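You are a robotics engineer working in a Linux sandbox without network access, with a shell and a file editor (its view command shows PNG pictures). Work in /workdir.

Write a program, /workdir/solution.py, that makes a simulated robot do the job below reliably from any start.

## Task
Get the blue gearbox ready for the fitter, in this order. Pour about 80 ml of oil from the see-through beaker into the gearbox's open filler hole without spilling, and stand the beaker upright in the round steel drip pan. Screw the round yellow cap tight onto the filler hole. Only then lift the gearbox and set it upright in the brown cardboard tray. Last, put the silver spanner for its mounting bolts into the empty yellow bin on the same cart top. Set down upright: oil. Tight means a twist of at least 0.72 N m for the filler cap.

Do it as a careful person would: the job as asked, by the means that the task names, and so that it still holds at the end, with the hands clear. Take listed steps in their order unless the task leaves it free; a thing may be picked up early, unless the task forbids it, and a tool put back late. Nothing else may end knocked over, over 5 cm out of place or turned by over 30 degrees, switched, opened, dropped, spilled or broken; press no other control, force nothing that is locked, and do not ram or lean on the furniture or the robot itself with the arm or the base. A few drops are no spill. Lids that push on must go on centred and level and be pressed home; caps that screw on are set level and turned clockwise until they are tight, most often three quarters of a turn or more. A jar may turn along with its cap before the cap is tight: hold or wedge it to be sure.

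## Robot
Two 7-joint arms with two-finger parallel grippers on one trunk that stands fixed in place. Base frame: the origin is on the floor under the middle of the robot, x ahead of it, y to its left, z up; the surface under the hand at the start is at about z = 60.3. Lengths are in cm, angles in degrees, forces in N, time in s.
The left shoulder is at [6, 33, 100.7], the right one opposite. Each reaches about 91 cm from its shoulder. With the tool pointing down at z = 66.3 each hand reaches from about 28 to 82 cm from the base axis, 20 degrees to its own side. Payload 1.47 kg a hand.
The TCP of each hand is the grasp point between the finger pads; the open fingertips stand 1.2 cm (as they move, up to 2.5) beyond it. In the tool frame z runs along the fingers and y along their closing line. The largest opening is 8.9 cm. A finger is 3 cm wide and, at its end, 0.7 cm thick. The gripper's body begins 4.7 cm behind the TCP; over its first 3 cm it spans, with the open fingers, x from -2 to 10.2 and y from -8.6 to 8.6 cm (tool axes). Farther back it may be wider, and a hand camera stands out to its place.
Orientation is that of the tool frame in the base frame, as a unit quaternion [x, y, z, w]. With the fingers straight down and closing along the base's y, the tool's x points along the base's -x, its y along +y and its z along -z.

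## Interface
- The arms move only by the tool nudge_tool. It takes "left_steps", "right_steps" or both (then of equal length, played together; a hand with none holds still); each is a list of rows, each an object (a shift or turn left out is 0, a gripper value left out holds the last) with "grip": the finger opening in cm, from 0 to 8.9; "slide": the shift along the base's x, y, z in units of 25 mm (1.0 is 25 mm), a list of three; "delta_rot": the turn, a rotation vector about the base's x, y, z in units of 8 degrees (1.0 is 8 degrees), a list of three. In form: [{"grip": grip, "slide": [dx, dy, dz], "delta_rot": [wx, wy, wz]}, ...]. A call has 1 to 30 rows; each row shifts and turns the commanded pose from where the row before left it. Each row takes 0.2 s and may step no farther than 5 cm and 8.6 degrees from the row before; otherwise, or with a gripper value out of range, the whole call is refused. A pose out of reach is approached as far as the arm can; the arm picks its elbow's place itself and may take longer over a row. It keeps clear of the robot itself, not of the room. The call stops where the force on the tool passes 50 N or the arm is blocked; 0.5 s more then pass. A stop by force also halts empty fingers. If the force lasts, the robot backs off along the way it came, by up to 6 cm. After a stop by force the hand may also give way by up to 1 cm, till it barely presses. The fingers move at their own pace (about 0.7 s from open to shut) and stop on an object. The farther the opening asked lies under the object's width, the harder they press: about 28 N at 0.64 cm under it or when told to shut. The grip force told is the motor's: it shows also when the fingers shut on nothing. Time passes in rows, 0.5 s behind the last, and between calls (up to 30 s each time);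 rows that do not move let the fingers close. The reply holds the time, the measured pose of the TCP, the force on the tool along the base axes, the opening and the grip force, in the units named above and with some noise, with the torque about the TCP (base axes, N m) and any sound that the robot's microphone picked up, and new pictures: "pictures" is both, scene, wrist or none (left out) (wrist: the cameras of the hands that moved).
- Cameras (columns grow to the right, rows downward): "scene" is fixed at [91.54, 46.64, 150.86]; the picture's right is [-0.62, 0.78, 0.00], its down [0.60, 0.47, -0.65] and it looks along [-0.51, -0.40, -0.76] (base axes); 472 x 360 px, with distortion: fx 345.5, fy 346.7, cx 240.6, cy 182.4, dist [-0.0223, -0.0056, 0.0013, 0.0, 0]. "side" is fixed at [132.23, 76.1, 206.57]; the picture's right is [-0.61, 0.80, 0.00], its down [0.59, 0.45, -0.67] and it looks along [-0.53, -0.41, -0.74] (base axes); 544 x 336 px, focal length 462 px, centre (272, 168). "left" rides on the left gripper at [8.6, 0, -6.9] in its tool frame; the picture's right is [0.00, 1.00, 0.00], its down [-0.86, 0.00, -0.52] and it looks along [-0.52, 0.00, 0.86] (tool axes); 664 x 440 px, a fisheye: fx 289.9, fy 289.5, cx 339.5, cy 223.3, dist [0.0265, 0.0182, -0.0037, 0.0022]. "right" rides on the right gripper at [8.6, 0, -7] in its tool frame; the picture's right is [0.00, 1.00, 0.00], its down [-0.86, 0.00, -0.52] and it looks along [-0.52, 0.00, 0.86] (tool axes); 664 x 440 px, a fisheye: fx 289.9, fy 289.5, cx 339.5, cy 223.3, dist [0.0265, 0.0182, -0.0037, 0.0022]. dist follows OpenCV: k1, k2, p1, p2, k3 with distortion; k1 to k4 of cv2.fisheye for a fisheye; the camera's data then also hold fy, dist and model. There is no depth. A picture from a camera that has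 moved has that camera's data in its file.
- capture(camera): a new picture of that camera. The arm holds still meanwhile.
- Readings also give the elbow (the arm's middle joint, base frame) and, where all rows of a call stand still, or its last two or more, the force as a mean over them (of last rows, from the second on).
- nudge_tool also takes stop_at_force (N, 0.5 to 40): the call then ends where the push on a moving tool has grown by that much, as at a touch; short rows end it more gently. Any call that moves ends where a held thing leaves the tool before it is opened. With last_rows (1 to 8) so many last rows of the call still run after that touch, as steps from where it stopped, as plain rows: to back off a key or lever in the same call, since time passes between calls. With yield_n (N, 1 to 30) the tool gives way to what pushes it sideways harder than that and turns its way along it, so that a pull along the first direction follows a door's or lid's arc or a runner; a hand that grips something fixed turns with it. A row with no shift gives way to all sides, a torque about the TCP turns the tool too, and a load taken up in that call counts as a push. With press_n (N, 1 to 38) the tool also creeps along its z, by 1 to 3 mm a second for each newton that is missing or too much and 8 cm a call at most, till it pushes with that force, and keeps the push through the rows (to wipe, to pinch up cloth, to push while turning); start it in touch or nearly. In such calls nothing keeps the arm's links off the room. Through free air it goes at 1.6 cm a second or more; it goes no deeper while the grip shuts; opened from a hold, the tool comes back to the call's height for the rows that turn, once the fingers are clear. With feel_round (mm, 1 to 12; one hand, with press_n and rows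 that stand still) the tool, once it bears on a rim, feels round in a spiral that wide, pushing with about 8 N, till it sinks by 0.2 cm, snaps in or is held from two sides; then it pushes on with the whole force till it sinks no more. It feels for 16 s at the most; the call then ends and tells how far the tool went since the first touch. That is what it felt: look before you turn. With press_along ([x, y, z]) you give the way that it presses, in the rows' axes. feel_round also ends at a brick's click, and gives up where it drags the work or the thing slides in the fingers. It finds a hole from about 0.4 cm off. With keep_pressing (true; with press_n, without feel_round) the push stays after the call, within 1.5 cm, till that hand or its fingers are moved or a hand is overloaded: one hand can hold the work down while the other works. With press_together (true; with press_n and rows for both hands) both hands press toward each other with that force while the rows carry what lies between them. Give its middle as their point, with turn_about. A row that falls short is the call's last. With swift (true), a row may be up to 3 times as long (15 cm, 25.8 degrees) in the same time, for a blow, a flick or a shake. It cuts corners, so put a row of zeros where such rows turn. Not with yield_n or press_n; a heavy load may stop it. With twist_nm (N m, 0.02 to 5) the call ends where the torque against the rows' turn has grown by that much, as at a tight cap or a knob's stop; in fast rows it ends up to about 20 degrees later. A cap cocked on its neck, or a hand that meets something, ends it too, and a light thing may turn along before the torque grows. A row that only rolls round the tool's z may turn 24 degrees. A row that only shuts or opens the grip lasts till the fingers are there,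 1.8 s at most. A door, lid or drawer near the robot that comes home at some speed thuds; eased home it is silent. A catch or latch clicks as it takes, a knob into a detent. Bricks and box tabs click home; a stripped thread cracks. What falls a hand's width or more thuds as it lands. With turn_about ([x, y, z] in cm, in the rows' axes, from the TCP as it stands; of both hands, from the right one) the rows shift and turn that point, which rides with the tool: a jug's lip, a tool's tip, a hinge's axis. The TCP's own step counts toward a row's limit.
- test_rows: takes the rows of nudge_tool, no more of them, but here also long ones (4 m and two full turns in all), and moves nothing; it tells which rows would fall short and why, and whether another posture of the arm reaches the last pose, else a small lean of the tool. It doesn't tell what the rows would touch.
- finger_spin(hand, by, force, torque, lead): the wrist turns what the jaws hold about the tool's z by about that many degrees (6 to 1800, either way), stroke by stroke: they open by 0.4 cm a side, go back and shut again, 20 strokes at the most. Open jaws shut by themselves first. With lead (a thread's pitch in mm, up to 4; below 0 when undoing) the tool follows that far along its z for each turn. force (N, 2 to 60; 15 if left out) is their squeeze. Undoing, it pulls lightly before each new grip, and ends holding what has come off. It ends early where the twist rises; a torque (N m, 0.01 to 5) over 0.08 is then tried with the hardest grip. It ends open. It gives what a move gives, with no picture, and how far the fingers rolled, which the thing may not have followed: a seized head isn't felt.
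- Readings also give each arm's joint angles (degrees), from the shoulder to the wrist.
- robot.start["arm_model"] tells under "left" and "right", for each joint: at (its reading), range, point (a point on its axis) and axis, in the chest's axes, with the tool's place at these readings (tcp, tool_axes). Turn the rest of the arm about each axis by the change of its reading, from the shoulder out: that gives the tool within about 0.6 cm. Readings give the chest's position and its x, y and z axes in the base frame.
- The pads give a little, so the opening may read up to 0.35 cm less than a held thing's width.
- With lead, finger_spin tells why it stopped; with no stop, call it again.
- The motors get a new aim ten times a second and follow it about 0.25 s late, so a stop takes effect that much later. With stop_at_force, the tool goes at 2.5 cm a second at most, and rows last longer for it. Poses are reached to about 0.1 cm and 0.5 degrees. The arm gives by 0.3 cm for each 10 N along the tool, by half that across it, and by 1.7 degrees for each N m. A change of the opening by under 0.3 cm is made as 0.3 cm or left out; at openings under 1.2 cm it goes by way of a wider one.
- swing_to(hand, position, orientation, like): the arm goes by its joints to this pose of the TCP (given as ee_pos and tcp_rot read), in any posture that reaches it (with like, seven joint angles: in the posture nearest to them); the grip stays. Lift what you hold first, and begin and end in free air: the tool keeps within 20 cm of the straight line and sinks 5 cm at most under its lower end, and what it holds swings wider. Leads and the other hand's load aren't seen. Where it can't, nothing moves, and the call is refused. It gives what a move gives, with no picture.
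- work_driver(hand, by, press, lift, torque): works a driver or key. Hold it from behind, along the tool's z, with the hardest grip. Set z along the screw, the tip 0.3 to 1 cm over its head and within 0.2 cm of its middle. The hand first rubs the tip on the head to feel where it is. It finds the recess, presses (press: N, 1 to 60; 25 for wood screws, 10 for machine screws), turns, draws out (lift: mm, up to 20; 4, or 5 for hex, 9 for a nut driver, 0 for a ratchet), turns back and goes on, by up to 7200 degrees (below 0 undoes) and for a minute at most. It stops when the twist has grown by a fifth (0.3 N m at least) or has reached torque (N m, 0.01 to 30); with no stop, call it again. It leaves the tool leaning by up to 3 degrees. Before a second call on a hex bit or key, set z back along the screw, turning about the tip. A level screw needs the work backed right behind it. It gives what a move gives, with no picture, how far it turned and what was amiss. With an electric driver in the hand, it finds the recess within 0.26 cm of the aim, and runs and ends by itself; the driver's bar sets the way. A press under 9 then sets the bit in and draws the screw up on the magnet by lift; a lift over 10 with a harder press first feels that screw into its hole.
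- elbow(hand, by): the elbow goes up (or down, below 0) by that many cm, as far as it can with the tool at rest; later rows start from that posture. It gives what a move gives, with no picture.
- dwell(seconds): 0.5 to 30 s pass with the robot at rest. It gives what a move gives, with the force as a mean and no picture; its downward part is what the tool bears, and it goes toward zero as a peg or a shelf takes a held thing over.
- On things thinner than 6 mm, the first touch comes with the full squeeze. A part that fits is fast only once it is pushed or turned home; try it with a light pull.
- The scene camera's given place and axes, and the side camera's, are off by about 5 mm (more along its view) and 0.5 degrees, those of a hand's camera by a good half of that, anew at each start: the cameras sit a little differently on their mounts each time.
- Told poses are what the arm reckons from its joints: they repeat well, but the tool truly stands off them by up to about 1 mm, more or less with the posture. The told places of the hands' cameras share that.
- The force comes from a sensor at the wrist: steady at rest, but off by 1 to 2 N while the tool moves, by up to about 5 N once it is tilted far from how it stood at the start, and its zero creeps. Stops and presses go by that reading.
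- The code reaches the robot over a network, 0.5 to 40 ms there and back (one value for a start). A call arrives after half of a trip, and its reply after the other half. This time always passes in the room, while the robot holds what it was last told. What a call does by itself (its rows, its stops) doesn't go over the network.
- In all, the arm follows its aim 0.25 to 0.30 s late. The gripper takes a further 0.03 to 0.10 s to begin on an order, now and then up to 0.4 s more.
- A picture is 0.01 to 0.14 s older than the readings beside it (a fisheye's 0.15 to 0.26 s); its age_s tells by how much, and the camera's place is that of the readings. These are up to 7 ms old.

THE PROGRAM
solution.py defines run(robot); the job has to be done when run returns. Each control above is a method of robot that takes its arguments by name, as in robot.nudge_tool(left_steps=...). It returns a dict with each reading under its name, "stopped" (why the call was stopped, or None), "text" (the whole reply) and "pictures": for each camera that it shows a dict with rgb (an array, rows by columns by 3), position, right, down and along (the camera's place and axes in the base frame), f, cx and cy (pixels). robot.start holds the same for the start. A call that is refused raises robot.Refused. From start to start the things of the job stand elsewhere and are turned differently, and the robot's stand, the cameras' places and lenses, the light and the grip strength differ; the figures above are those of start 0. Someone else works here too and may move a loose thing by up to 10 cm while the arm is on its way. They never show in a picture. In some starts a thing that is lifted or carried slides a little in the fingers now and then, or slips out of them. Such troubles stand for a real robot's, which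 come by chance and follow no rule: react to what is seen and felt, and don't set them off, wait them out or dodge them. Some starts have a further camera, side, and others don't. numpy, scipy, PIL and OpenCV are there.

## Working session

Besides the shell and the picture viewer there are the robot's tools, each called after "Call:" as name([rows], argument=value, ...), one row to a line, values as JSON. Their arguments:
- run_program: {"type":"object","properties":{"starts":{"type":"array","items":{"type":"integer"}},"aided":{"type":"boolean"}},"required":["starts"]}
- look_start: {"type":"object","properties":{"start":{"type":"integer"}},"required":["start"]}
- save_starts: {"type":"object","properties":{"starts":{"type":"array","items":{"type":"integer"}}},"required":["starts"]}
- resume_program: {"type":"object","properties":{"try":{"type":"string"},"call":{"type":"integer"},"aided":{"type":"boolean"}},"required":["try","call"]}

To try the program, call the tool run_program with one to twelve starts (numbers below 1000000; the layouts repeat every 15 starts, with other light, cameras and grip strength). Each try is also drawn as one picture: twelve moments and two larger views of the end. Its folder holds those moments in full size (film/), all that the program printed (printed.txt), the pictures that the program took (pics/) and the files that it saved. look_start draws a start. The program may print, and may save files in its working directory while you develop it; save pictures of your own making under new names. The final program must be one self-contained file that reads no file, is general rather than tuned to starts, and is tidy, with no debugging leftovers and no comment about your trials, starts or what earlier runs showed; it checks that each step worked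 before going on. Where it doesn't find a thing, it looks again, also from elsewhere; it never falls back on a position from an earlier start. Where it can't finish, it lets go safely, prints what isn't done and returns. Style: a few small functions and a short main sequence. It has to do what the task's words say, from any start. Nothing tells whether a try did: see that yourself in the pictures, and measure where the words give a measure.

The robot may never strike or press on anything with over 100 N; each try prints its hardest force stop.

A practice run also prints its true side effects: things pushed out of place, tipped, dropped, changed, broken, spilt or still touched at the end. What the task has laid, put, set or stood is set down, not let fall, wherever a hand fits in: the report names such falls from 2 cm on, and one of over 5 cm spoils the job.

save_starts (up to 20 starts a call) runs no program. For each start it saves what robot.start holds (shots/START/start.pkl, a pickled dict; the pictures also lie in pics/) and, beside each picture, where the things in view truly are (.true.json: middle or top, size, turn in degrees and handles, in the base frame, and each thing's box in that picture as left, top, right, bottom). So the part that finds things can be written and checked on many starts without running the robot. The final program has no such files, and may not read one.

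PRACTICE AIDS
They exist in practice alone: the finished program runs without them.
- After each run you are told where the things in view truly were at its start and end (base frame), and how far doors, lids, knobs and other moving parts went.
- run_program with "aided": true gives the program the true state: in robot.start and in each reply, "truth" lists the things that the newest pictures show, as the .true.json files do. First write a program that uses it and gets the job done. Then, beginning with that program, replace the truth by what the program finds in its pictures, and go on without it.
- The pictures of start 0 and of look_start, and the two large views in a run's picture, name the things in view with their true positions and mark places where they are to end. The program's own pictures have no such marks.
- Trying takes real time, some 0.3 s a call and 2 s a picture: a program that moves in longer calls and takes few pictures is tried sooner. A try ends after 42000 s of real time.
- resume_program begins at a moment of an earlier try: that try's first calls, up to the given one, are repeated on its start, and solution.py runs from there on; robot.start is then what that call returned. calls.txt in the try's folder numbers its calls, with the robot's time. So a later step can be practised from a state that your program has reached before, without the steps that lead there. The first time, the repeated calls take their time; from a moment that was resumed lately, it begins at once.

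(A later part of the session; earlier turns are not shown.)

Call:
run_program(starts=[0,1,2,4,5,6,7,9,10,11,12,14], aided=true)

```text
start 0: the program ran to its end; ended at 701 s after 345 calls; force stops 0; side effects: none; picture: runs/015_start0/film.png
truly, at the start (base frame, cm): oil beaker middle [49.2, -0.6, 66.3], turned 167.0 degrees; worm gearbox middle [30.9, -9.0, 66.2], turned -124.0 degrees; wash beaker top [25.1, 26.7, 60.7], turned 8.0 degrees; kit tray top [66.8, 1.7, 60.7], turned 85.0 degrees; spanner middle [42.0, 22.0, 60.7], turned 90.0 degrees; parts bin middle [65.4, 30.6, 66.8], turned -90.0 degrees; filler cap middle [50.0, -20.4, 61.1], turned -90.0 degrees; cleaning pan middle [25.1, 26.7, 63.3], turned 8.0 degrees; kit tray middle [66.8, 1.7, 62.8], turned 85.0 degrees
truly, at the end (base frame, cm): oil beaker middle [24.4, 26.0, 66.7], turned 49.0 degrees; worm gearbox middle [30.9, -9.0, 66.2], turned -124.0 degrees; wash beaker top [25.1, 26.7, 60.7], turned 8.0 degrees; kit tray top [66.8, 1.7, 60.7], turned 85.0 degrees; spanner middle [42.0, 22.0, 60.7], turned 90.0 degrees; parts bin middle [65.4, 30.6, 66.8], turned -90.0 degrees
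truly, parts that move: tool cart first drawer slides from 0 (shut) to 460 (open) mm: 0 at the start, 0 to 0 on the way, 0 at the end; tool cart second drawer slides from 0 (shut) to 460 (open) mm: 0 at the start, 0 to 0 on the way, 0 at the end
Could not screw the cap on: the cap does not sit on the neck
Could not screw the cap on: the cap does not sit on the neck
Could not screw the cap on: the cap does not sit on the neck
Could not screw the cap on: the cap does not sit on the neck
Not done: screw the cap on; tighten the cap; set the gearbox in the tray; put the spanner into the bin
real 6816 calls 345 pics 78

start 1: the program ran to its end; ended at 633 s after 334 calls; force stops 0; side effects: none; picture: runs/015_start1/film.png
truly, at the start (base frame, cm): oil beaker middle [42.4, 8.6, 66.3], turned -176.0 degrees; worm gearbox middle [43.1, -7.4, 66.2], turned 175.0 degrees; wash beaker top [30.4, 19.0, 60.7], turned -90.0 degrees; kit tray top [72.9, -2.5, 60.7], turned 76.0 degrees; spanner middle [42.5, 29.0, 60.7], turned 97.0 degrees; parts bin middle [72.4, 31.7, 66.8], turned -163.0 degrees; filler cap middle [51.4, -23.0, 61.1], turned -90.0 degrees
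truly, at the end (base frame, cm): oil beaker middle [30.4, 18.8, 66.7], turned 151.0 degrees; worm gearbox middle [61.4, -3.4, 71.2], turned 93.0 degrees; wash beaker top [30.4, 19.0, 60.7], turned -90.0 degrees; kit tray top [72.9, -2.5, 60.7], turned 76.0 degrees; spanner middle [42.5, 29.0, 60.7], turned 97.0 degrees; parts bin middle [72.4, 31.7, 66.8], turned -163.0 degrees
truly, parts that move: tool cart first drawer slides from 0 (shut) to 460 (open) mm: 0 at the start, 0 to 0 on the way, 0 at the end; tool cart second drawer slides from 0 (shut) to 460 (open) mm: 0 at the start, 0 to 0 on the way, 0 at the end
Could not set the gearbox in the tray: the carry was stopped: stopped in row 8 (left hand): the arm was blocked (hand on something outside); the commanded pose is now the measured one
Could not set the gearbox in the tray: not found: capped gearbox
Could not set the gearbox in the tray: not found: capped gearbox
Could not set the gearbox in the tray: not found: capped gearbox
Not done: set the gearbox in the tray; put the spanner into the bin
real 6078 calls 334 pics 85

start 2: the program ran to its end; ended at 575 s after 299 calls; force stops 0; side effects: none; picture: runs/015_start2/film.png
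truly, at the start (base frame, cm): oil beaker middle [55.0, -3.4, 66.3], turned 110.0 degrees; worm gearbox middle [39.2, -13.6, 66.2], turned -82.0 degrees; wash beaker top [31.0, 27.6, 60.7], turned 129.0 degrees; kit tray top [76.0, -10.1, 60.7], turned 84.0 degrees; spanner middle [49.9, 19.3, 60.7], turned 60.0 degrees; parts bin middle [78.7, 22.4, 66.8], turned 1.0 degrees; filler cap middle [58.1, -28.0, 61.1], turned -90.0 degrees; cleaning pan middle [31.0, 27.6, 63.3], turned 129.0 degrees
truly, at the end (base frame, cm): oil beaker middle [31.1, 27.6, 66.7], turned 59.0 degrees; worm gearbox middle [39.2, -13.6, 66.2], turned -82.0 degrees; wash beaker top [31.0, 27.6, 60.7], turned 129.0 degrees; kit tray top [76.0, -10.1, 60.7], turned 84.0 degrees; spanner middle [49.9, 19.3, 60.7], turned 60.0 degrees; parts bin middle [78.7, 22.4, 66.8], turned 1.0 degrees; cleaning pan middle [31.0, 27.6, 63.3], turned 129.0 degrees
truly, parts that move: tool cart first drawer slides from 0 (shut) to 460 (open) mm: 0 at the start, 0 to 0 on the way, 0 at the end; tool cart second drawer slides from 0 (shut) to 460 (open) mm: 0 at the start, 0 to 0 on the way, 0 at the end
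Could not screw the cap on: the cap does not sit on the neck
Could not screw the cap on: the cap does not sit on the neck
Could not screw the cap on: the cap does not sit on the neck
Could not screw the cap on: the cap does not sit on the neck
Not done: screw the cap on; tighten the cap; set the gearbox in the tray; put the spanner into the bin
real 3704 calls 299 pics 69

start 4: the program ran to its end; ended at 558 s after 254 calls; force stops 0; side effects: none; picture: runs/015_start4/film.png
truly, at the start (base frame, cm): oil beaker middle [51.1, 5.7, 66.3], turned -124.0 degrees; worm gearbox middle [30.3, -4.4, 66.2], turned -18.0 degrees; wash beaker top [27.8, 34.6, 60.7], turned -106.0 degrees; kit tray top [73.1, -8.0, 60.7], turned -90.0 degrees; spanner middle [46.7, 25.8, 60.7], turned 94.0 degrees; parts bin middle [71.5, 28.0, 66.8], turned -90.0 degrees; cleaning pan middle [27.8, 34.6, 63.3], turned -106.0 degrees; filler cap middle [56.1, -23.0, 61.1], turned -90.0 degrees
truly, at the end (base frame, cm): oil beaker middle [51.1, 5.4, 66.3], turned -125.0 degrees; worm gearbox middle [30.3, -4.4, 66.2], turned -18.0 degrees; wash beaker top [27.8, 34.6, 60.7], turned -106.0 degrees; kit tray top [73.1, -8.0, 60.7], turned -90.0 degrees; spanner middle [46.7, 25.8, 60.7], turned 94.0 degrees; parts bin middle [71.5, 28.0, 66.8], turned -90.0 degrees; cleaning pan middle [27.8, 34.6, 63.3], turned -106.0 degrees
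truly, parts that move: tool cart first drawer slides from 0 (shut) to 460 (open) mm: 0 at the start, 0 to 0 on the way, 0 at the end; tool cart second drawer slides from 0 (shut) to 460 (open) mm: 0 at the start, 0 to 0 on the way, 0 at the end
Could not pour the oil and stand the beaker in the pan: the left arm fell short of its aim
Could not pour the oil and stand the beaker in the pan: the left arm fell short of its aim
Could not pour the oil and stand the beaker in the pan: the left arm fell short of its aim
Could not pour the oil and stand the beaker in the pan: the pan is out of sight
Not done: pour the oil and stand the beaker in the pan; screw the cap on; tighten the cap; set the gearbox in the tray; put the spanner into the bin
real 5026 calls 254 pics 57

start 5: the program ran to its end; ended at 748 s after 361 calls; force stops 0; side effects: none; picture: runs/015_start5/film.png
truly, at the start (base frame, cm): oil beaker middle [55.0, 16.7, 66.3], turned -90.0 degrees; worm gearbox middle [47.8, -1.1, 66.2], turned 80.0 degrees; wash beaker top [31.5, 31.6, 60.7], turned -71.0 degrees; kit tray top [76.1, 2.1, 60.7], turned 66.0 degrees; spanner middle [45.0, 24.8, 60.7], turned -102.0 degrees; parts bin middle [70.4, 32.7, 66.8], turned -90.0 degrees; filler cap middle [55.0, -18.3, 61.1], turned -90.0 degrees; cleaning pan middle [31.5, 31.6, 63.3], turned -71.0 degrees
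truly, at the end (base frame, cm): oil beaker middle [31.3, 31.7, 66.7], turned 108.0 degrees; worm gearbox middle [47.8, -1.1, 66.2], turned 80.0 degrees; wash beaker top [31.5, 31.6, 60.7], turned -71.0 degrees; kit tray top [76.1, 2.1, 60.7], turned 66.0 degrees; spanner middle [45.0, 24.8, 60.7], turned -102.0 degrees; parts bin middle [70.4, 32.7, 66.8], turned -90.0 degrees; cleaning pan middle [31.5, 31.6, 63.3], turned -71.0 degrees
truly, parts that move: tool cart first drawer slides from 0 (shut) to 460 (open) mm: 0 at the start, 0 to 0 on the way, 0 at the end; tool cart second drawer slides from 0 (shut) to 460 (open) mm: 0 at the start, 0 to 0 on the way, 0 at the end
Could not pour the oil and stand the beaker in the pan: the pan is out of sight
Could not screw the cap on: the cap does not sit on the neck
Could not screw the cap on: the cap does not sit on the neck
Could not screw the cap on: the cap does not sit on the neck
Could not screw the cap on: the cap does not sit on the neck
Not done: screw the cap on; tighten the cap; set the gearbox in the tray; put the spanner into the bin
real 5187 calls 361 pics 82

start 6: the program ran to its end; ended at 587 s after 294 calls; force stops 0; side effects: none; picture: runs/015_start6/film.png
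truly, at the start (base frame, cm): oil beaker middle [61.6, 8.0, 66.3], turned 84.0 degrees; worm gearbox middle [45.8, -8.9, 66.2], turned 165.0 degrees; wash beaker top [35.4, 14.0, 60.7], turned 90.0 degrees; kit tray top [81.1, 1.2, 60.7], turned 179.0 degrees; spanner middle [52.5, 13.6, 60.7], turned 95.0 degrees; parts bin middle [80.0, 30.3, 66.8], turned -174.0 degrees; filler cap middle [65.7, -18.0, 61.1], turned -90.0 degrees; cleaning pan middle [35.4, 14.0, 63.3], turned 90.0 degrees
truly, at the end (base frame, cm): oil beaker middle [48.0, 8.0, 66.3], turned -15.0 degrees; worm gearbox middle [45.8, -8.9, 66.2], turned 165.0 degrees; wash beaker top [35.4, 14.0, 60.7], turned 90.0 degrees; kit tray top [81.1, 1.2, 60.7], turned 179.0 degrees; spanner middle [52.5, 13.6, 60.7], turned 95.0 degrees; parts bin middle [80.0, 30.3, 66.8], turned -174.0 degrees
truly, parts that move: tool cart first drawer slides from 0 (shut) to 460 (open) mm: 0 at the start, 0 to 0 on the way, 0 at the end; tool cart second drawer slides from 0 (shut) to 460 (open) mm: 0 at the start, 0 to 0 on the way, 0 at the end
Could not pour the oil and stand the beaker in the pan: the oil does not flow as it should
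Could not pour the oil and stand the beaker in the pan: the left arm fell short of its aim
Could not pour the oil and stand the beaker in the pan: the left arm fell short of its aim
The left hand cannot get clear: swing_to was refused: it found no way there; nothing moved
Could not pour the oil and stand the beaker in the pan: the beaker is not in the pan
Not done: pour the oil and stand the beaker in the pan; screw the cap on; tighten the cap; set the gearbox in the tray; put the spanner into the bin
real 6851 calls 293 pics 70

start 7: the program ran to its end; ended at 687 s after 332 calls; force stops 0; side effects: none; picture: runs/015_start7/film.png
truly, at the start (base frame, cm): oil beaker middle [80.2, 19.1, 66.3], turned 3.0 degrees; worm gearbox middle [33.7, -7.0, 66.2], turned -170.0 degrees; wash beaker top [31.5, 40.3, 60.7], turned -137.0 degrees; kit tray top [77.2, -11.6, 60.7], turned 103.0 degrees; spanner middle [39.4, 14.3, 60.7], turned 17.0 degrees; parts bin middle [68.4, 34.8, 66.8], turned -93.0 degrees; filler cap middle [58.7, -18.0, 61.1], turned -90.0 degrees; cleaning pan middle [31.5, 40.3, 63.3], turned -137.0 degrees
truly, at the end (base frame, cm): oil beaker middle [31.4, 40.4, 66.7], turned 76.0 degrees; worm gearbox middle [33.7, -7.0, 66.2], turned -170.0 degrees; wash beaker top [31.5, 40.3, 60.7], turned -137.0 degrees; kit tray top [77.2, -11.6, 60.7], turned 103.0 degrees; spanner middle [39.4, 14.3, 60.7], turned 17.0 degrees; parts bin middle [68.4, 34.8, 66.8], turned -93.0 degrees; cleaning pan middle [31.5, 40.3, 63.3], turned -137.0 degrees
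truly, parts that move: tool cart first drawer slides from 0 (shut) to 460 (open) mm: 0 at the start, 0 to 0 on the way, 0 at the end; tool cart second drawer slides from 0 (shut) to 460 (open) mm: 0 at the start, 0 to 0 on the way, 0 at the end
Could not screw the cap on: the cap does not sit on the neck
Could not screw the cap on: the cap does not sit on the neck
Could not screw the cap on: the cap does not sit on the neck
Could not screw the cap on: the cap does not sit on the neck
Not done: screw the cap on; tighten the cap; set the gearbox in the tray; put the spanner into the bin
real 5618 calls 332 pics 75

start 9: the program ran to its end; ended at 595 s after 307 calls; force stops 0; side effects: none; picture: runs/015_start9/film.png
truly, at the start (base frame, cm): oil beaker middle [47.5, 14.3, 66.3], turned -7.0 degrees; worm gearbox middle [44.4, -6.7, 66.2], turned -177.0 degrees; wash beaker top [30.9, 19.0, 60.7], turned -90.0 degrees; kit tray top [67.3, -14.9, 60.7], turned -87.0 degrees; spanner middle [46.1, 30.0, 60.7], turned 76.0 degrees; parts bin middle [73.1, 24.1, 66.8], turned -44.0 degrees; filler cap middle [51.9, -23.0, 61.1], turned -90.0 degrees; cleaning pan middle [30.9, 19.0, 63.3], turned -90.0 degrees
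truly, at the end (base frame, cm): oil beaker middle [30.9, 18.9, 66.7], turned -178.0 degrees; worm gearbox middle [44.4, -6.7, 66.2], turned -177.0 degrees; wash beaker top [30.9, 19.0, 60.7], turned -90.0 degrees; kit tray top [67.3, -14.9, 60.7], turned -87.0 degrees; spanner middle [46.1, 30.0, 60.7], turned 76.0 degrees; parts bin middle [73.1, 24.1, 66.8], turned -44.0 degrees
truly, parts that move: tool cart first drawer slides from 0 (shut) to 460 (open) mm: 0 at the start, 0 to 0 on the way, 0 at the end; tool cart second drawer slides from 0 (shut) to 460 (open) mm: 0 at the start, 0 to 0 on the way, 0 at the end
Could not screw the cap on: the cap does not sit on the neck
Could not screw the cap on: the cap does not sit on the neck
Could not screw the cap on: the cap does not sit on the neck
Could not screw the cap on: the cap does not sit on the neck
Not done: screw the cap on; tighten the cap; set the gearbox in the tray; put the spanner into the bin
real 3630 calls 307 pics 71

start 10: the program ran to its end; ended at 858 s after 467 calls; force stops 0; side effects: none; picture: runs/015_start10/film.png
truly, at the start (base frame, cm): oil beaker middle [43.3, 17.2, 66.3], turned -90.0 degrees; worm gearbox middle [36.5, -7.5, 66.2], turned 56.0 degrees; wash beaker top [30.2, 26.3, 60.7], turned -1.0 degrees; kit tray top [74.1, -22.3, 60.7], turned -176.0 degrees; spanner middle [54.8, 25.8, 60.7], turned -114.0 degrees; parts bin middle [75.4, 17.3, 66.8], turned 168.0 degrees; filler cap middle [55.0, -24.7, 61.1], turned -90.0 degrees; cleaning pan middle [30.2, 26.3, 63.3], turned -1.0 degrees; kit tray middle [74.1, -22.3, 62.8], turned -176.0 degrees
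truly, at the end (base frame, cm): oil beaker middle [30.5, 26.7, 66.7], turned 94.0 degrees; worm gearbox middle [66.4, -16.6, 68.9], turned 6.0 degrees; wash beaker top [30.2, 26.3, 60.7], turned -1.0 degrees; kit tray top [73.5, -21.9, 60.7], turned -174.0 degrees; spanner middle [54.8, 25.8, 60.7], turned -114.0 degrees; parts bin middle [75.4, 17.3, 66.8], turned 168.0 degrees; cleaning pan middle [30.2, 26.3, 63.3], turned -1.0 degrees; filler cap middle [67.3, -19.2, 74.7], turned 40.0 degrees
truly, parts that move: tool cart first drawer slides from 0 (shut) to 460 (open) mm: 0 at the start, 0 to 0 on the way, 0 at the end; tool cart second drawer slides from 0 (shut) to 460 (open) mm: 0 at the start, 0 to 0 on the way, 0 at the end
Could not screw the cap on: the cap does not sit on the neck
Could not screw the cap on: the cap does not sit on the neck
Could not screw the cap on: the cap does not sit on the neck
Could not set the gearbox in the tray: the carry was stopped: stopped in row 10 (left hand): the arm was blocked (hand on something outside); the commanded pose is now the measured one
Could not set the gearbox in the tray: not found: capped gearbox
Could not set the gearbox in the tray: not found: capped gearbox
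Could not set the gearbox in the tray: not found: capped gearbox
Not done: set the gearbox in the tray; put the spanner into the bin
real 5016 calls 467 pics 115

start 11: the program ran to its end; ended at 418 s after 226 calls; force stops 0; side effects: none; picture: runs/015_start11/film.png
truly, at the start (base frame, cm): oil beaker middle [56.9, 35.4, 66.3], turned -167.0 degrees; worm gearbox middle [37.8, -13.0, 66.2], turned 2.0 degrees; wash beaker top [30.9, 21.2, 60.7], turned 56.0 degrees; kit tray top [72.5, -9.4, 60.7], turned -99.0 degrees; spanner middle [45.7, 21.0, 60.7], turned -104.0 degrees; parts bin middle [75.8, 28.6, 66.8], turned -8.0 degrees; filler cap middle [55.0, -16.6, 61.1], turned -90.0 degrees
truly, at the end (base frame, cm): oil beaker middle [56.9, 35.4, 66.3], turned -171.0 degrees; worm gearbox middle [37.8, -13.0, 66.2], turned 2.0 degrees; wash beaker top [30.9, 21.2, 60.7], turned 56.0 degrees; kit tray top [72.5, -9.4, 60.7], turned -99.0 degrees; spanner middle [45.7, 21.0, 60.7], turned -104.0 degrees; parts bin middle [72.5, 21.4, 66.8], turned -10.0 degrees
truly, parts that move: tool cart first drawer slides from 0 (shut) to 460 (open) mm: 0 at the start, 0 to 0 on the way, 0 at the end
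Could not pour the oil and stand the beaker in the pan: the left arm fell short of its aim
Could not pour the oil and stand the beaker in the pan: the left arm fell short of its aim
Could not pour the oil and stand the beaker in the pan: the left arm fell short of its aim
Could not pour the oil and stand the beaker in the pan: the left arm fell short of its aim
Not done: pour the oil and stand the beaker in the pan; screw the cap on; tighten the cap; set the gearbox in the tray; put the spanner into the bin
real 2146 calls 226 pics 54

start 12: the program ran to its end; ended at 458 s after 217 calls; force stops 0; side effects: none; picture: runs/015_start12/film.png
truly, at the start (base frame, cm): oil beaker middle [66.7, 3.5, 66.3], turned 9.0 degrees; worm gearbox middle [40.2, -24.4, 66.2], turned 179.0 degrees; wash beaker top [39.0, 16.8, 60.7], turned 12.0 degrees; kit tray top [82.0, -13.0, 60.7], turned -90.0 degrees; spanner middle [57.5, 22.4, 60.7], turned 76.0 degrees; parts bin middle [80.4, 23.0, 66.8], turned -90.0 degrees; filler cap middle [65.0, -28.0, 61.1], turned -90.0 degrees; cleaning pan middle [39.0, 16.8, 63.3], turned 12.0 degrees
truly, at the end (base frame, cm): oil beaker middle [66.9, 3.4, 66.3], turned 10.0 degrees; worm gearbox middle [40.2, -24.4, 66.2], turned 179.0 degrees; wash beaker top [39.0, 16.8, 60.7], turned 12.0 degrees; kit tray top [82.0, -13.0, 60.7], turned -90.0 degrees; spanner middle [57.5, 22.4, 60.7], turned 76.0 degrees; parts bin middle [80.4, 23.0, 66.8], turned -90.0 degrees
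truly, parts that move: tool cart first drawer slides from 0 (shut) to 460 (open) mm: 0 at the start, 0 to 0 on the way, 0 at the end; tool cart second drawer slides from 0 (shut) to 460 (open) mm: 0 at the start, 0 to 0 on the way, 0 at the end
Could not pour the oil and stand the beaker in the pan: the left arm fell short of its aim
Could not pour the oil and stand the beaker in the pan: the left arm fell short of its aim
Could not pour the oil and stand the beaker in the pan: the left arm fell short of its aim
Could not pour the oil and stand the beaker in the pan: the left arm fell short of its aim
Not done: pour the oil and stand the beaker in the pan; screw the cap on; tighten the cap; set the gearbox in the tray; put the spanner into the bin
real 2425 calls 217 pics 50

start 14: the program ran to its end; ended at 764 s after 384 calls; force stops 0; side effects: none; picture: runs/015_start14/film.png
truly, at the start (base frame, cm): oil beaker middle [55.4, 6.4, 66.3], turned -81.0 degrees; worm gearbox middle [36.7, -12.7, 66.2], turned -127.0 degrees; wash beaker top [29.9, 16.3, 60.7], turned -2.0 degrees; kit tray top [76.5, 2.5, 60.7], turned 93.0 degrees; spanner middle [36.6, 40.1, 60.7], turned -13.0 degrees; parts bin middle [70.4, 37.4, 66.8], turned -90.0 degrees; filler cap middle [55.0, -13.6, 61.1], turned -90.0 degrees
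truly, at the end (base frame, cm): oil beaker middle [29.8, 16.3, 66.7], turned 142.0 degrees; worm gearbox middle [36.7, -12.7, 66.2], turned -127.0 degrees; wash beaker top [29.9, 16.3, 60.7], turned -2.0 degrees; kit tray top [76.5, 2.5, 60.7], turned 93.0 degrees; spanner middle [36.6, 40.1, 60.7], turned -13.0 degrees; parts bin middle [70.4, 37.4, 66.8], turned -90.0 degrees
truly, parts that move: tool cart first drawer slides from 0 (shut) to 460 (open) mm: 0 at the start, 0 to 0 on the way, 0 at the end; tool cart second drawer slides from 0 (shut) to 460 (open) mm: 0 at the start, 0 to 0 on the way, 0 at the end
Could not pour the oil and stand the beaker in the pan: the left arm fell short of its aim
Could not pour the oil and stand the beaker in the pan: the left arm fell short of its aim
Could not screw the cap on: the cap does not sit on the neck
Could not screw the cap on: the cap does not sit on the neck
Could not screw the cap on: the cap does not sit on the neck
Could not screw the cap on: the cap does not sit on the neck
Not done: screw the cap on; tighten the cap; set the gearbox in the tray; put the spanner into the bin
real 5601 calls 384 pics 88
```

```bash
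cd /workdir; for s in 0 1 2 5 7 9 10 14; do echo == $s; grep -h -A1 "touch_down.*R[0-9]\|FIT.*find_held_cap\|take_up.*grip.*R1" runs/015_start$s/log.txt | grep -v "^--\|FIND_HELD" | grep "touch_down\|FIT" | cut -c1-210 | head -8; done
```

```text
== 0
  FIT fit_cap/set_cap_on/find_held_cap/fit_outline (array([ 0.33, -0.01, -0.9 ]), array([0.93], dtype=float32))
#172 t340 r2 fit_cap/set_cap_on/touch_down  | R11 [29.7 -5.8 74.4 185.8 -0.0 0.0] F[0.7 -0.3 0.5] T[0.05 0.12 -0.02] w6.36 g28.2 q[21 10 26 151 -13 20 -128]
#179 t367 r5 get_clear/let_go/set_down/touch_down  | R17 [50.2 -20.2 62.6 20.5 0.2 0.2] F[0.2 -0.8 0.3] T[0.12 0.05 0.0] w6.36 g28.0 q[6 42 8 125 -22 14 11]
  FIT fit_cap/set_cap_on/find_held_cap/fit_outline (array([ 0.37,  0.05, -0.95]), array([0.98], dtype=float32))
#226 t450 r3 fit_cap/set_cap_on/touch_down  | R11 [29.7 -5.7 74.4 186.4 0.3 -0.4] F[0.1 -0.2 0.8] T[0.02 0.02 0.01] w6.32 g26.9 q[40 9 8 151 -2 20 -136]
#233 t477 r5 get_clear/let_go/set_down/touch_down  | R17 [50.3 -20.3 62.7 7.7 0.3 -0.3] F[-0.2 -0.5 1.4] T[0.05 0.04 0.01] w6.32 g26.8 q[16 42 0 126 -2 12 10]
  FIT fit_cap/set_cap_on/find_held_cap/fit_outline (array([ 0.35,  0.04, -0.89]), array([0.97], dtype=float32))
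#280 t559 r2 fit_cap/set_cap_on/touch_down  | R11 [29.8 -5.9 74.4 186.1 0.1 -0.2] F[0.3 -0.5 0.2] T[0.08 0.04 -0.01] w6.32 g26.3 q[38 9 9 152 -4 19 -135]
== 1
  FIT fit_cap/set_cap_on/find_held_cap/fit_outline (array([ 0.19, -0.06, -0.83]), array([0.95], dtype=float32))
#156 t297 r6 fit_cap/set_cap_on/touch_down  | R11 [45.2 -5.0 73.5 175.6 -0.0 0.0] F[-0.5 -0.5 -0.4] T[0.04 -0.05 -0.01] w6.38 g28.0 q[3 31 32 124 -30 32 -119]
== 2
  FIT fit_cap/set_cap_on/find_held_cap/fit_outline (array([ 0.31, -0.01, -0.8 ]), array([0.97], dtype=float32))
#126 t226 r4 fit_cap/set_cap_on/touch_down  | R11 [36.4 -12.0 74.4 178.4 -0.0 0.1] F[0.5 0.5 0.5] T[-0.06 0.09 0.0] w6.32 g27.7 q[5 12 27 150 -15 21 -132]
#133 t253 r6 get_clear/let_go/set_down/touch_down  | R17 [58.3 -28.0 62.6 11.6 0.2 -0.3] F[0.0 0.6 0.7] T[-0.07 -0.01 -0.01] w6.32 g28.0 q[-2 48 7 110 -14 22 4]
  FIT fit_cap/set_cap_on/find_held_cap/fit_outline (array([ 0.4 , -0.02, -0.86]), array([0.97], dtype=float32))
#180 t332 r3 fit_cap/set_cap_on/touch_down  | R11 [36.3 -12.1 74.4 178.3 0.1 0.2] F[0.0 0.4 0.5] T[-0.04 0.03 0.0] w6.37 g28.0 q[24 10 10 150 -5 20 -140]
#187 t359 r7 get_clear/let_go/set_down/touch_down  | R17 [58.5 -28.0 62.6 5.5 -0.2 0.0] F[0.0 0.5 0.9] T[-0.08 0.04 0.0] w6.37 g28.1 q[8 48 -2 110 4 22 -3]
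  FIT fit_cap/set_cap_on/find_held_cap/fit_outline (array([ 0.3 , -0.01, -0.74]), array([0.98], dtype=float32))
#234 t437 r3 fit_cap/set_cap_on/touch_down  | R11 [36.2 -12.0 74.3 178.2 -0.0 0.1] F[0.2 0.8 0.7] T[-0.11 0.05 0.0] w6.37 g27.9 q[23 10 10 150 -6 20 -139]
== 5
  FIT fit_cap/set_cap_on/find_held_cap/fit_outline (array([ 0.02, -0.  , -0.65]), array([0.91], dtype=float32))
#188 t374 r3 fit_cap/set_cap_on/touch_down  | R11 [50.2 -3.5 74.4 169.6 -0.0 0.2] F[-0.1 0.2 0.5] T[-0.01 -0.03 -0.01] w6.39 g27.8 q[4 36 31 113 -29 39 -116]
#195 t404 r5 get_clear/let_go/set_down/touch_down  | R17 [55.2 -18.4 62.6 -51.4 0.4 0.2] F[-0.5 -0.2 0.8] T[0.03 -0.09 0.0] w6.39 g27.6 q[15 47 1 114 -3 19 71]
  FIT fit_cap/set_cap_on/find_held_cap/fit_outline (array([ 0.42, -0.05, -0.87]), array([0.95], dtype=float32))
#242 t486 r3 fit_cap/set_cap_on/touch_down  | R11 [50.2 -3.5 74.5 169.6 -0.1 0.2] F[-0.3 0.0 0.7] T[0.0 -0.05 0.0] w6.36 g27.2 q[8 35 27 113 -26 38 -118]
#249 t517 r5 get_clear/let_go/set_down/touch_down  | R17 [55.4 -18.4 62.6 -41.0 0.4 -0.2] F[-0.4 -0.3 0.5] T[0.05 -0.07 0.0] w6.36 g28.2 q[16 47 0 113 -2 20 59]
  FIT fit_cap/set_cap_on/find_held_cap/fit_outline (array([ 0.34, -0.03, -0.8 ]), array([0.91], dtype=float32))
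#296 t596 r3 fit_cap/set_cap_on/touch_down  | R11 [50.2 -3.5 74.4 169.6 0.2 -0.2] F[-0.8 0.2 0.6] T[-0.05 -0.09 0.01] w6.39 g28.2 q[8 35 26 113 -24 37 -120]
== 7
  FIT fit_cap/set_cap_on/find_held_cap/fit_outline (array([ 0.35,  0.12, -0.85]), array([0.95], dtype=float32))
#159 t330 r4 fit_cap/set_cap_on/touch_down  | R11 [35.2 -3.9 74.4 190.9 0.2 -0.3] F[0.0 0.0 0.8] T[-0.07 -0.02 0.01] w6.37 g28.2 q[8 20 34 140 -25 26 -128]
#166 t357 r7 get_clear/let_go/set_down/touch_down  | R17 [59.0 -17.8 62.6 13.9 0.2 0.1] F[0.1 0.0 0.2] T[-0.01 0.01 0.0] w6.37 g27.8 q[6 52 9 104 -17 26 13]
  FIT fit_cap/set_cap_on/find_held_cap/fit_outline (array([ 0.36,  0.11, -0.91]), array([0.98], dtype=float32))
#213 t436 r4 fit_cap/set_cap_on/touch_down  | R11 [35.2 -4.0 74.4 190.9 0.1 -0.0] F[0.0 0.1 0.2] T[-0.03 0.0 0.0] w6.37 g27.6 q[22 17 21 141 -15 24 -135]
#220 t463 r7 get_clear/let_go/set_down/touch_down  | R17 [59.0 -17.8 62.6 18.8 0.2 0.1] F[-0.1 0.0 0.7] T[0.0 0.02 0.02] w6.37 g27.8 q[14 51 2 104 -3 25 -1]
  FIT fit_cap/set_cap_on/find_held_cap/fit_outline (array([ 0.36,  0.09, -0.83]), array([0.93], dtype=float32))
#267 t544 r5 fit_cap/set_cap_on/touch_down  | R11 [35.2 -4.0 74.4 191.3 -0.4 -0.1] F[0.0 -0.1 0.3] T[0.0 0.0 0.0] w6.33 g28.2 q[24 17 19 141 -14 24 -136]
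== 9
  FIT fit_cap/set_cap_on/find_held_cap/fit_outline (array([ 0.42, -0.02, -0.85]), array([0.93], dtype=float32))
#128 t235 r3 fit_cap/set_cap_on/touch_down  | R11 [46.4 -3.8 74.4 173.9 -0.1 -0.0] F[0.1 0.2 0.6] T[-0.01 -0.01 -0.01] w6.4 g27.5 q[3 32 32 121 -30 35 -117]
#135 t262 r5 get_clear/let_go/set_down/touch_down  | R17 [52.2 -23.0 62.6 -3.3 -0.0 0.5] F[0.1 0.0 0.5] T[-0.03 -0.01 0.0] w6.4 g28.0 q[4 43 6 123 -15 15 26]
  FIT fit_cap/set_cap_on/find_held_cap/fit_outline (array([ 0.43, -0.01, -0.91]), array([0.92], dtype=float32))
#182 t344 r3 fit_cap/set_cap_on/touch_down  | R11 [46.4 -3.8 74.4 174.0 0.1 -0.2] F[-0.1 0.0 0.3] T[-0.01 -0.04 0.0] w6.32 g26.0 q[16 28 19 122 -16 32 -127]
#189 t371 r6 get_clear/let_go/set_down/touch_down  | R17 [52.2 -23.0 62.6 -2.6 0.1 0.3] F[0.2 -0.1 1.0] T[-0.06 0.01 0.01] w6.32 g25.6 q[11 43 1 123 -1 14 16]
  FIT fit_cap/set_cap_on/find_held_cap/fit_outline (array([ 0.31, -0.02, -0.91]), array([0.93], dtype=float32))
#236 t448 r3 fit_cap/set_cap_on/touch_down  | R11 [46.3 -3.9 74.5 173.7 0.0 -0.2] F[-0.1 0.2 0.8] T[-0.04 -0.03 0.0] w6.32 g27.2 q[18 28 18 122 -15 32 -127]
== 10
  FIT fit_cap/set_cap_on/find_held_cap/fit_outline (array([ 0.27, -0.11, -0.9 ]), array([0.98], dtype=float32))
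#127 t230 r4 fit_cap/set_cap_on/touch_down  | R11 [37.5 -10.7 74.5 176.0 0.3 0.2] F[-0.5 0.2 0.9] T[0.0 0.04 0.01] w6.37 g24.6 q[6 14 27 146 -16 23 -129]
#134 t257 r6 get_clear/let_go/set_down/touch_down  | R17 [55.3 -24.6 62.7 6.0 0.4 0.2] F[-0.3 -0.1 0.0] T[0.02 -0.05 0.0] w6.33 g23.6 q[1 46 7 117 -16 18 16]
  FIT fit_cap/set_cap_on/find_held_cap/fit_outline (array([ 0.29, -0.09, -0.88]), array([0.98], dtype=float32))
#181 t333 r3 fit_cap/set_cap_on/touch_down  | R11 [37.4 -10.7 74.4 175.6 0.1 -0.2] F[0.0 -0.1 0.1] T[0.02 0.0 0.01] w6.33 g24.7 q[24 12 11 146 -6 21 -136]
#188 t359 r6 get_clear/let_go/set_down/touch_down  | R17 [55.3 -24.5 62.6 4.8 -0.1 -0.2] F[-0.4 -0.2 0.3] T[0.02 -0.04 0.0] w6.33 g25.2 q[10 46 -1 117 1 18 4]
  FIT fit_cap/set_cap_on/find_held_cap/fit_outline (array([ 0.31, -0.1 , -0.96]), array([0.98], dtype=float32))
#235 t437 r3 fit_cap/set_cap_on/touch_down  | R11 [37.5 -10.7 74.4 175.8 -0.0 0.0] F[-0.4 0.0 0.2] T[0.01 -0.03 0.01] w6.33 g24.2 q[24 12 11 146 -6 21 -136]
== 14
  FIT fit_cap/set_cap_on/find_held_cap/fit_outline (array([ 0.33,  0.04, -0.83]), array([0.95], dtype=float32))
#218 t430 r4 fit_cap/set_cap_on/touch_down  | R11 [35.7 -9.5 74.4 183.4 -0.1 0.0] F[-0.4 -0.2 2.7] T[-0.06 0.07 0.02] w6.37 g27.6 q[26 12 11 148 -6 21 -140]
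#224 t454 r7 get_clear/let_go/set_down/touch_down  | R17 [55.1 -13.5 62.6 40.9 0.3 -0.1] F[-0.2 0.4 0.9] T[-0.04 -0.02 0.01] w6.37 g27.6 q[21 48 1 110 -2 21 -18]
  FIT fit_cap/set_cap_on/find_held_cap/fit_outline (array([ 0.33,  0.06, -0.88]), array([0.98], dtype=float32))
#270 t532 r3 fit_cap/set_cap_on/touch_down  | R11 [35.6 -9.5 74.4 183.6 -0.0 -0.1] F[-0.2 0.5 0.5] T[-0.07 -0.03 0.01] w6.39 g28.1 q[25 12 12 148 -7 21 -140]
#276 t556 r7 get_clear/let_go/set_down/touch_down  | R17 [55.1 -13.4 62.6 50.6 -0.6 0.1] F[-0.2 0.2 0.8] T[-0.02 -0.03 0.01] w6.39 g28.3 q[20 49 2 109 -4 23 -26]
  FIT fit_cap/set_cap_on/find_held_cap/fit_outline (array([ 0.29,  0.06, -0.87]), array([0.98], dtype=float32))
#322 t634 r4 fit_cap/set_cap_on/touch_down  | R11 [35.7 -9.5 74.4 183.4 0.3 -0.0] F[-0.3 -0.1 0.7] T[0.0 -0.02 0.01] w6.37 g27.8 q[26 12 11 148 -6 21 -141]
```

```bash
cd /workdir; for s in 4 6 11 12 14; do echo == $s; grep -h -B3 ">>> Could\|>>> The" runs/015_start$s/log.txt | grep -v "^--" | cut -c1-230 | head -18; done
```

```text
== 4
#65 t116 r46 pour_oil/pour/peek/travel  | L22 [46.7 -1.2 86.2 -38.8 44.8 0.1] F[1.8 -1.5 -2.7] T[0.13 0.14 0.0] w6.92 g24.0 q[-86 -29 113 142 -48 -34 56]
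#66 t121 r31 pour_oil/pour/peek/travel  | L22 [42.7 -8.1 86.2 -92.1 44.7 -0.0] F[1.2 -1.2 -1.8] T[0.16 0.11 -0.13] w6.92 g24.1 q[-115 -46 130 107 -86 -69 54]
#67 t125 r26 pour_oil/pour/peek/travel  | L22 [39.3 -13.7 86.3 -136.1 45.1 -0.2] F[0.5 -0.3 -0.6] T[0.14 -0.07 -0.06] w6.92 g24.1 q[-136 -79 141 28 -99 -96 69]
>>> Could not pour the oil and stand the beaker in the pan: the left arm fell short of its aim
#109 t211 r12 pour_oil/pour/peek/travel  | L22 [47.1 -1.2 86.3 -33.5 44.8 0.2] F[1.5 -1.5 -2.1] T[0.16 0.17 0.05] w6.72 g20.7 q[-28 23 64 132 -122 18 109]
#110 t216 r68 pour_oil/pour/peek/travel  | L22 [43.6 -7.7 86.3 -86.9 44.8 0.1] F[1.0 -1.1 -1.8] T[0.15 0.11 -0.07] w6.72 g20.4 q[-1 38 35 104 -137 -28 81]
#111 t221 r171 pour_oil/pour/peek/travel  | L22 [40.1 -13.4 86.3 -134.4 44.7 0.2] F[0.5 -0.3 -0.5] T[0.16 -0.07 -0.04] w6.72 g20.4 q[35 78 7 24 -142 -86 77]
>>> Could not pour the oil and stand the beaker in the pan: the left arm fell short of its aim
#153 t310 r58 pour_oil/pour/peek/travel  | L21 [47.1 -1.1 86.3 -37.2 44.8 0.2] F[1.7 -1.6 -2.4] T[0.16 0.15 0.03] w6.88 g23.6 q[-32 27 67 132 -124 17 104]
#154 t315 r69 pour_oil/pour/peek/travel  | L21 [43.5 -7.7 86.2 -88.7 45.2 0.1] F[1.1 -1.1 -1.7] T[0.16 0.1 -0.09] w6.88 g24.0 q[0 38 33 103 -135 -30 78]
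#155 t320 r61 pour_oil/pour/peek/travel  | L21 [40.0 -13.3 86.4 -135.0 45.1 0.4] F[0.8 -0.3 -0.7] T[0.13 -0.06 -0.06] w6.88 g23.8 q[35 79 6 21 -141 -88 77]
>>> Could not pour the oil and stand the beaker in the pan: the left arm fell short of its aim
#242 t526 r13 pour_oil/stand_beaker/peek/travel  | L24 [39.5 29.2 86.2 56.4 45.3 -0.3] F[1.5 -0.8 0.6] T[-0.05 0.28 0.15] w7.0 g27.0 q[9 21 38 141 112 -64 -21]
#243 t532 r12 pour_oil/stand_beaker/peek/travel  | L24 [40.5 40.1 86.2 115.4 45.1 -0.1] F[0.4 0.3 1.7] T[-0.3 -0.1 0.05] w7.0 g26.8 q[-7 39 26 108 133 -81 -19]
  FIND pan pour_oil/stand_beaker/peek/relocate/find v56 z86 err [ 8.13 -5.06  0.  ] sure 0.83 (0.2s)
>>> Could not pour the oil and stand the beaker in the pan: the pan is out of sight
== 6
   PLAN_POUR 35
#126 t262 r3 pour_oil/pour/peek/travel  | L1 [36.5 2.0 86.2 34.8 45.3 0.1] F[-0.3 0.0 -2.2] T[0.01 -0.03 -0.01] w6.77 g20.1 q[41 44 40 105 111 -82 -29]
  FIND gearbox pour_oil/pour/peek/relocate/find v32 z86 err [-0.08  0.02  0.93] sure 1.57 (0.4s)
>>> Could not pour the oil and stand the beaker in the pan: the oil does not flow as it should
#169 t345 r14 pour_oil/pour/peek/travel  | L21 [39.5 4.8 86.3 -124.7 44.8 -0.0] F[0.5 -0.4 -2.2] T[0.03 0.09 -0.06] w6.72 g16.8 q[42 46 -37 100 -115 -83 30]
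  FIND gearbox pour_oil/pour/peek/relocate/find v42 z86 err [-0.21 -0.1   0.92] sure 1.64 (0.4s)
#172 t349 r11 pour_oil/pour/travel  | L10 [49.6 -2.4 86.3 -125.0 45.2 0.2] F[0.4 -0.5 -2.2] T[0.04 0.09 -0.08] w6.72 g17.0 q[27 78 -28 27 -110 -95 66]
>>> Could not pour the oil and stand the beaker in the pan: the left arm fell short of its aim
#214 t436 r31 pour_oil/pour/peek/travel  | L21 [39.5 4.8 86.4 -124.9 45.0 -0.2] F[0.2 -1.0 -2.5] T[0.05 0.09 -0.08] w6.77 g17.1 q[4 41 16 96 -144 -65 51]
  FIND gearbox pour_oil/pour/peek/relocate/find v52 z86 err [-0.21 -0.07  0.81] sure 1.74 (0.5s)
#217 t440 r9 pour_oil/pour/travel  | L10 [49.5 -2.2 86.3 -124.8 44.9 -0.1] F[0.2 -0.9 -2.4] T[0.04 0.08 -0.07] w6.77 g16.7 q[20 77 6 26 -142 -89 73]
>>> Could not pour the oil and stand the beaker in the pan: the left arm fell short of its aim
#223 t458 r7 get_clear/let_go/set_down/grip  | L1 [60.9 8.3 70.0 -19.9 45.0 -0.4] F[0.1 0.0 -0.4] T[-0.02 0.0 -0.01] w8.88 g0.1 q[41 52 -18 123 -6 -38 22]
#224 t459 r2 get_clear/let_go/set_down  | L6 [60.8 8.2 75.0 -19.9 45.0 -0.4] F[-0.1 -0.2 -0.4] T[-0.01 -0.03 0.02] w8.88 g0.1 q[41 43 -19 128 -7 -34 21]
#225 t461 r2 get_clear/let_go/set_down/rise  | L4 [60.9 8.3 86.3 -19.9 45.0 -0.4] F[-0.1 -0.1 -0.6] T[-0.01 -0.05 0.02] w8.88 g0.0 q[43 23 -20 133 -10 -19 18]
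>>> The left hand cannot get clear: swing_to was refused: it found no way there; nothing moved
#290 t582 r3 pour_oil/stand_beaker/set_down/rise  | L4 [48.1 8.2 86.3 -123.7 45.0 0.1] F[0.3 -0.3 -0.7] T[-0.03 0.09 -0.05] w8.88 g0.0 q[-53 80 87 112 -38 68 -77]
  FIND beaker pour_oil/stand_beaker/relocate/find v69 z86 err [-0.04 -0.14  0.  ] sure 1.46 (0.3s)
== 11
#79 t131 r9 pour_oil/pour/peek/travel  | L18 [28.0 -3.8 86.3 15.1 45.1 0.2] F[-0.3 0.2 -2.0] T[-0.02 -0.02 -0.03] w7.08 g28.2 q[117 41 -41 106 155 -51 -65]
  FIND gearbox pour_oil/pour/peek/relocate/find v23 z86 err [ 0.19 -0.08  1.61] sure 1.77 (0.4s)
#82 t134 r3 pour_oil/pour/travel  | L10 [28.1 -4.2 86.3 15.1 45.1 0.2] F[0.0 0.3 -2.2] T[-0.01 -0.01 -0.03] w7.08 g27.1 q[116 42 -40 104 155 -51 -65]
>>> Could not pour the oil and stand the beaker in the pan: the left arm fell short of its aim
#124 t218 r71 pour_oil/pour/peek/travel  | L17 [28.1 -3.5 86.3 14.9 45.1 0.2] F[-0.2 0.4 -1.9] T[-0.02 0.0 -0.04] w7.03 g28.0 q[116 40 -38 107 152 -51 -62]
  FIND gearbox pour_oil/pour/peek/relocate/find v33 z86 err [ 0.21 -0.06  1.83] sure 1.88 (0.4s)
#127 t220 r3 pour_oil/pour/travel  | L10 [28.6 -5.0 86.3 14.7 45.1 0.1] F[-0.2 0.5 -1.9] T[-0.03 0.0 -0.06] w7.03 g27.5 q[113 42 -37 102 153 -52 -64]
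>>> Could not pour the oil and stand the beaker in the pan: the left arm fell short of its aim
#169 t303 r108 pour_oil/pour/peek/travel  | L17 [28.2 -3.5 86.2 14.5 44.9 0.2] F[-0.2 0.6 -1.7] T[-0.07 0.01 -0.06] w6.84 g22.6 q[114 39 -37 107 151 -51 -62]
  FIND gearbox pour_oil/pour/peek/relocate/find v43 z86 err [ 0.18 -0.07  1.63] sure 1.88 (0.5s)
#172 t305 r15 pour_oil/pour/travel  | L10 [28.7 -5.3 86.2 15.0 44.9 0.2] F[-0.3 0.4 -1.7] T[-0.04 0.01 -0.05] w6.84 g22.6 q[111 41 -35 102 151 -53 -63]
>>> Could not pour the oil and stand the beaker in the pan: the left arm fell short of its aim
#214 t392 r70 pour_oil/pour/peek/travel  | L17 [28.2 -3.4 86.4 14.8 44.9 0.2] F[0.0 0.5 -1.9] T[-0.04 0.01 -0.05] w6.84 g22.5 q[109 36 -29 108 145 -53 -56]
  FIND gearbox pour_oil/pour/peek/relocate/find v53 z86 err [ 0.23 -0.08  1.93] sure 1.86 (0.4s)
#217 t394 r14 pour_oil/pour/travel  | L10 [28.6 -5.4 86.4 14.7 44.9 0.1] F[-0.3 0.3 -1.7] T[-0.04 0.01 -0.04] w6.84 g21.8 q[106 39 -27 102 146 -55 -58]
>>> Could not pour the oil and stand the beaker in the pan: the left arm fell short of its aim
== 12
#67 t125 r30 pour_oil/pour/peek/travel  | L21 [36.6 -7.7 86.3 -139.7 44.9 0.2] F[-0.2 0.5 -2.8] T[-0.09 0.03 0.05] w6.76 g20.1 q[20 57 24 67 -155 -72 65]
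  FIND gearbox pour_oil/pour/peek/relocate/find v19 z86 err [-0.11 -0.1  -0.11] sure 1.88 (0.4s)
#70 t128 r27 pour_oil/pour/travel  | L10 [39.5 -11.4 86.3 -139.8 45.0 0.2] F[-0.1 0.3 -2.7] T[-0.06 0.03 0.04] w6.76 g19.9 q[31 76 19 29 -155 -87 74]
>>> Could not pour the oil and stand the beaker in the pan: the left arm fell short of its aim
#112 t222 r52 pour_oil/pour/peek/travel  | L30 [36.6 -8.2 86.4 -139.7 44.8 -0.1] F[-0.1 0.6 -2.9] T[-0.1 0.05 0.04] w6.72 g18.7 q[21 58 24 66 -156 -72 67]
  FIND gearbox pour_oil/pour/peek/relocate/find v29 z86 err [-0.09 -0.08 -0.3 ] sure 1.85 (0.4s)
#115 t225 r4 pour_oil/pour/travel  | L10 [39.5 -11.7 86.3 -139.4 45.2 0.2] F[0.1 0.8 -2.9] T[-0.12 0.07 0.06] w6.72 g19.1 q[32 76 20 28 -155 -87 75]
>>> Could not pour the oil and stand the beaker in the pan: the left arm fell short of its aim
#158 t323 r78 pour_oil/pour/peek/travel  | L21 [36.5 -8.2 86.3 -139.9 45.0 0.1] F[0.4 0.4 -2.8] T[-0.08 0.09 0.0] w6.72 g16.5 q[21 58 24 66 -156 -72 66]
  FIND gearbox pour_oil/pour/peek/relocate/find v39 z86 err [-0.13 -0.07  0.36] sure 1.83 (0.4s)
#161 t326 r20 pour_oil/pour/travel  | L10 [39.2 -11.6 86.3 -140.0 45.0 0.2] F[0.1 0.5 -2.8] T[-0.09 0.06 0.02] w6.72 g16.9 q[31 75 20 30 -155 -86 74]
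>>> Could not pour the oil and stand the beaker in the pan: the left arm fell short of its aim
#205 t427 r26 pour_oil/pour/peek/travel  | L21 [36.4 -8.1 86.3 -139.8 44.7 -0.2] F[0.2 0.7 -2.9] T[-0.11 0.07 0.05] w6.72 g16.9 q[21 58 24 66 -155 -72 66]
  FIND gearbox pour_oil/pour/peek/relocate/find v49 z86 err [-0.09 -0.08 -0.59] sure 1.86 (0.5s)
#208 t430 r4 pour_oil/pour/travel  | L10 [39.3 -11.5 86.3 -139.8 45.1 0.0] F[0.0 0.8 -2.7] T[-0.13 0.05 0.07] w6.72 g16.6 q[31 76 19 30 -155 -87 74]
>>> Could not pour the oil and stand the beaker in the pan: the left arm fell short of its aim
== 14
#75 t143 r706 pour_oil/pour dwell | L0 [36.1 -5.1 76.5 -95.3 -28.8 0.2] F[-0.6 0.3 -1.4] T[-0.06 -0.1 -0.04] w7.04 g27.7 q[-112 -87 129 27 -149 -96 133] | R0 [42.0 -45.0 100.0 0.0 -0.2 0.0] F[-0.2 0.0 0.3] T[0.0 -0.03 0.01] w8.88 
#76 t144 r56 pour_oil/pour/lean_to  | L10 [36.1 -5.1 76.5 -95.3 -28.8 0.2] F[-0.7 0.4 -1.4] T[-0.07 -0.1 -0.05] w7.04 g27.3 q[-112 -87 129 27 -149 -96 133]
#77 t150 r418 pour_oil/pour/lean_to  | L30 [36.2 -5.2 83.1 -94.8 44.7 0.4] F[0.3 -1.0 -0.5] T[0.14 0.02 -0.04] w7.04 g27.5 q[-128 -32 150 127 -88 -54 35]
>>> Could not pour the oil and stand the beaker in the pan: the left arm fell short of its aim
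#129 t263 r37 pour_oil/pour/lean_to  | L6 [36.3 -5.3 76.5 -100.1 -29.7 0.4] F[-0.6 0.3 -1.4] T[-0.06 -0.07 -0.05] w7.04 g27.3 q[67 86 -44 26 -158 -95 132]
#130 t266 r154 pour_oil/pour/lean_to  | L16 [36.6 -4.4 76.8 -100.2 7.5 0.0] F[-0.6 -0.1 -1.3] T[-0.04 -0.09 0.02] w7.04 g27.5 q[68 46 -34 94 -139 -49 95]
#131 t270 r60 pour_oil/pour/lean_to  | L16 [36.4 -5.2 83.3 -100.4 45.0 -0.2] F[-0.2 -0.5 -1.0] T[0.05 -0.03 0.02] w7.04 g27.9 q[36 32 -13 120 -100 -51 39]
>>> Could not pour the oil and stand the beaker in the pan: the left arm fell short of its aim
#217 t429 r3 fit_cap/set_cap_on  | R3 [35.7 -9.5 74.4 183.4 -0.1 0.0] F[-0.2 -0.1 2.6] T[-0.05 0.05 0.02] w6.37 g28.0 q[26 12 11 148 -6 21 -141]
#218 t430 r4 fit_cap/set_cap_on/touch_down  | R11 [35.7 -9.5 74.4 183.4 -0.1 0.0] F[-0.4 -0.2 2.7] T[-0.06 0.07 0.02] w6.37 g27.6 q[26 12 11 148 -6 21 -140]
   NOTE stopped in row 4 (right hand): the force on the tool changed by as much as was asked; the commanded pose now lies on the row's line, as far along as the tool got | stopped in row 4 (right hand): the force on the tool chang
>>> Could not screw the cap on: the cap does not sit on the neck
#269 t531 r4 fit_cap/set_cap_on  | R3 [35.7 -9.4 74.5 183.6 -0.1 0.0] F[-0.2 0.3 0.4] T[-0.04 -0.03 0.01] w6.39 g27.8 q[25 12 12 148 -7 21 -140]
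#270 t532 r3 fit_cap/set_cap_on/touch_down  | R11 [35.6 -9.5 74.4 183.6 -0.0 -0.1] F[-0.2 0.5 0.5] T[-0.07 -0.03 0.01] w6.39 g28.1 q[25 12 12 148 -7 21 -140]
   NOTE stopped in row 3 (right hand): the force on the tool changed by as much as was asked; the commanded pose now lies on the row's line, as far along as the tool got | stopped in row 3 (right hand): the force on the tool chang
>>> Could not screw the cap on: the cap does not sit on the neck
#321 t632 r3 fit_cap/set_cap_on  | R3 [35.7 -9.5 74.4 183.4 0.3 -0.0] F[-0.1 -0.1 0.9] T[0.01 -0.02 0.01] w6.37 g27.4 q[26 12 11 148 -6 21 -141]
#322 t634 r4 fit_cap/set_cap_on/touch_down  | R11 [35.7 -9.5 74.4 183.4 0.3 -0.0] F[-0.3 -0.1 0.7] T[0.0 -0.02 0.01] w6.37 g27.8 q[26 12 11 148 -6 21 -141]
```

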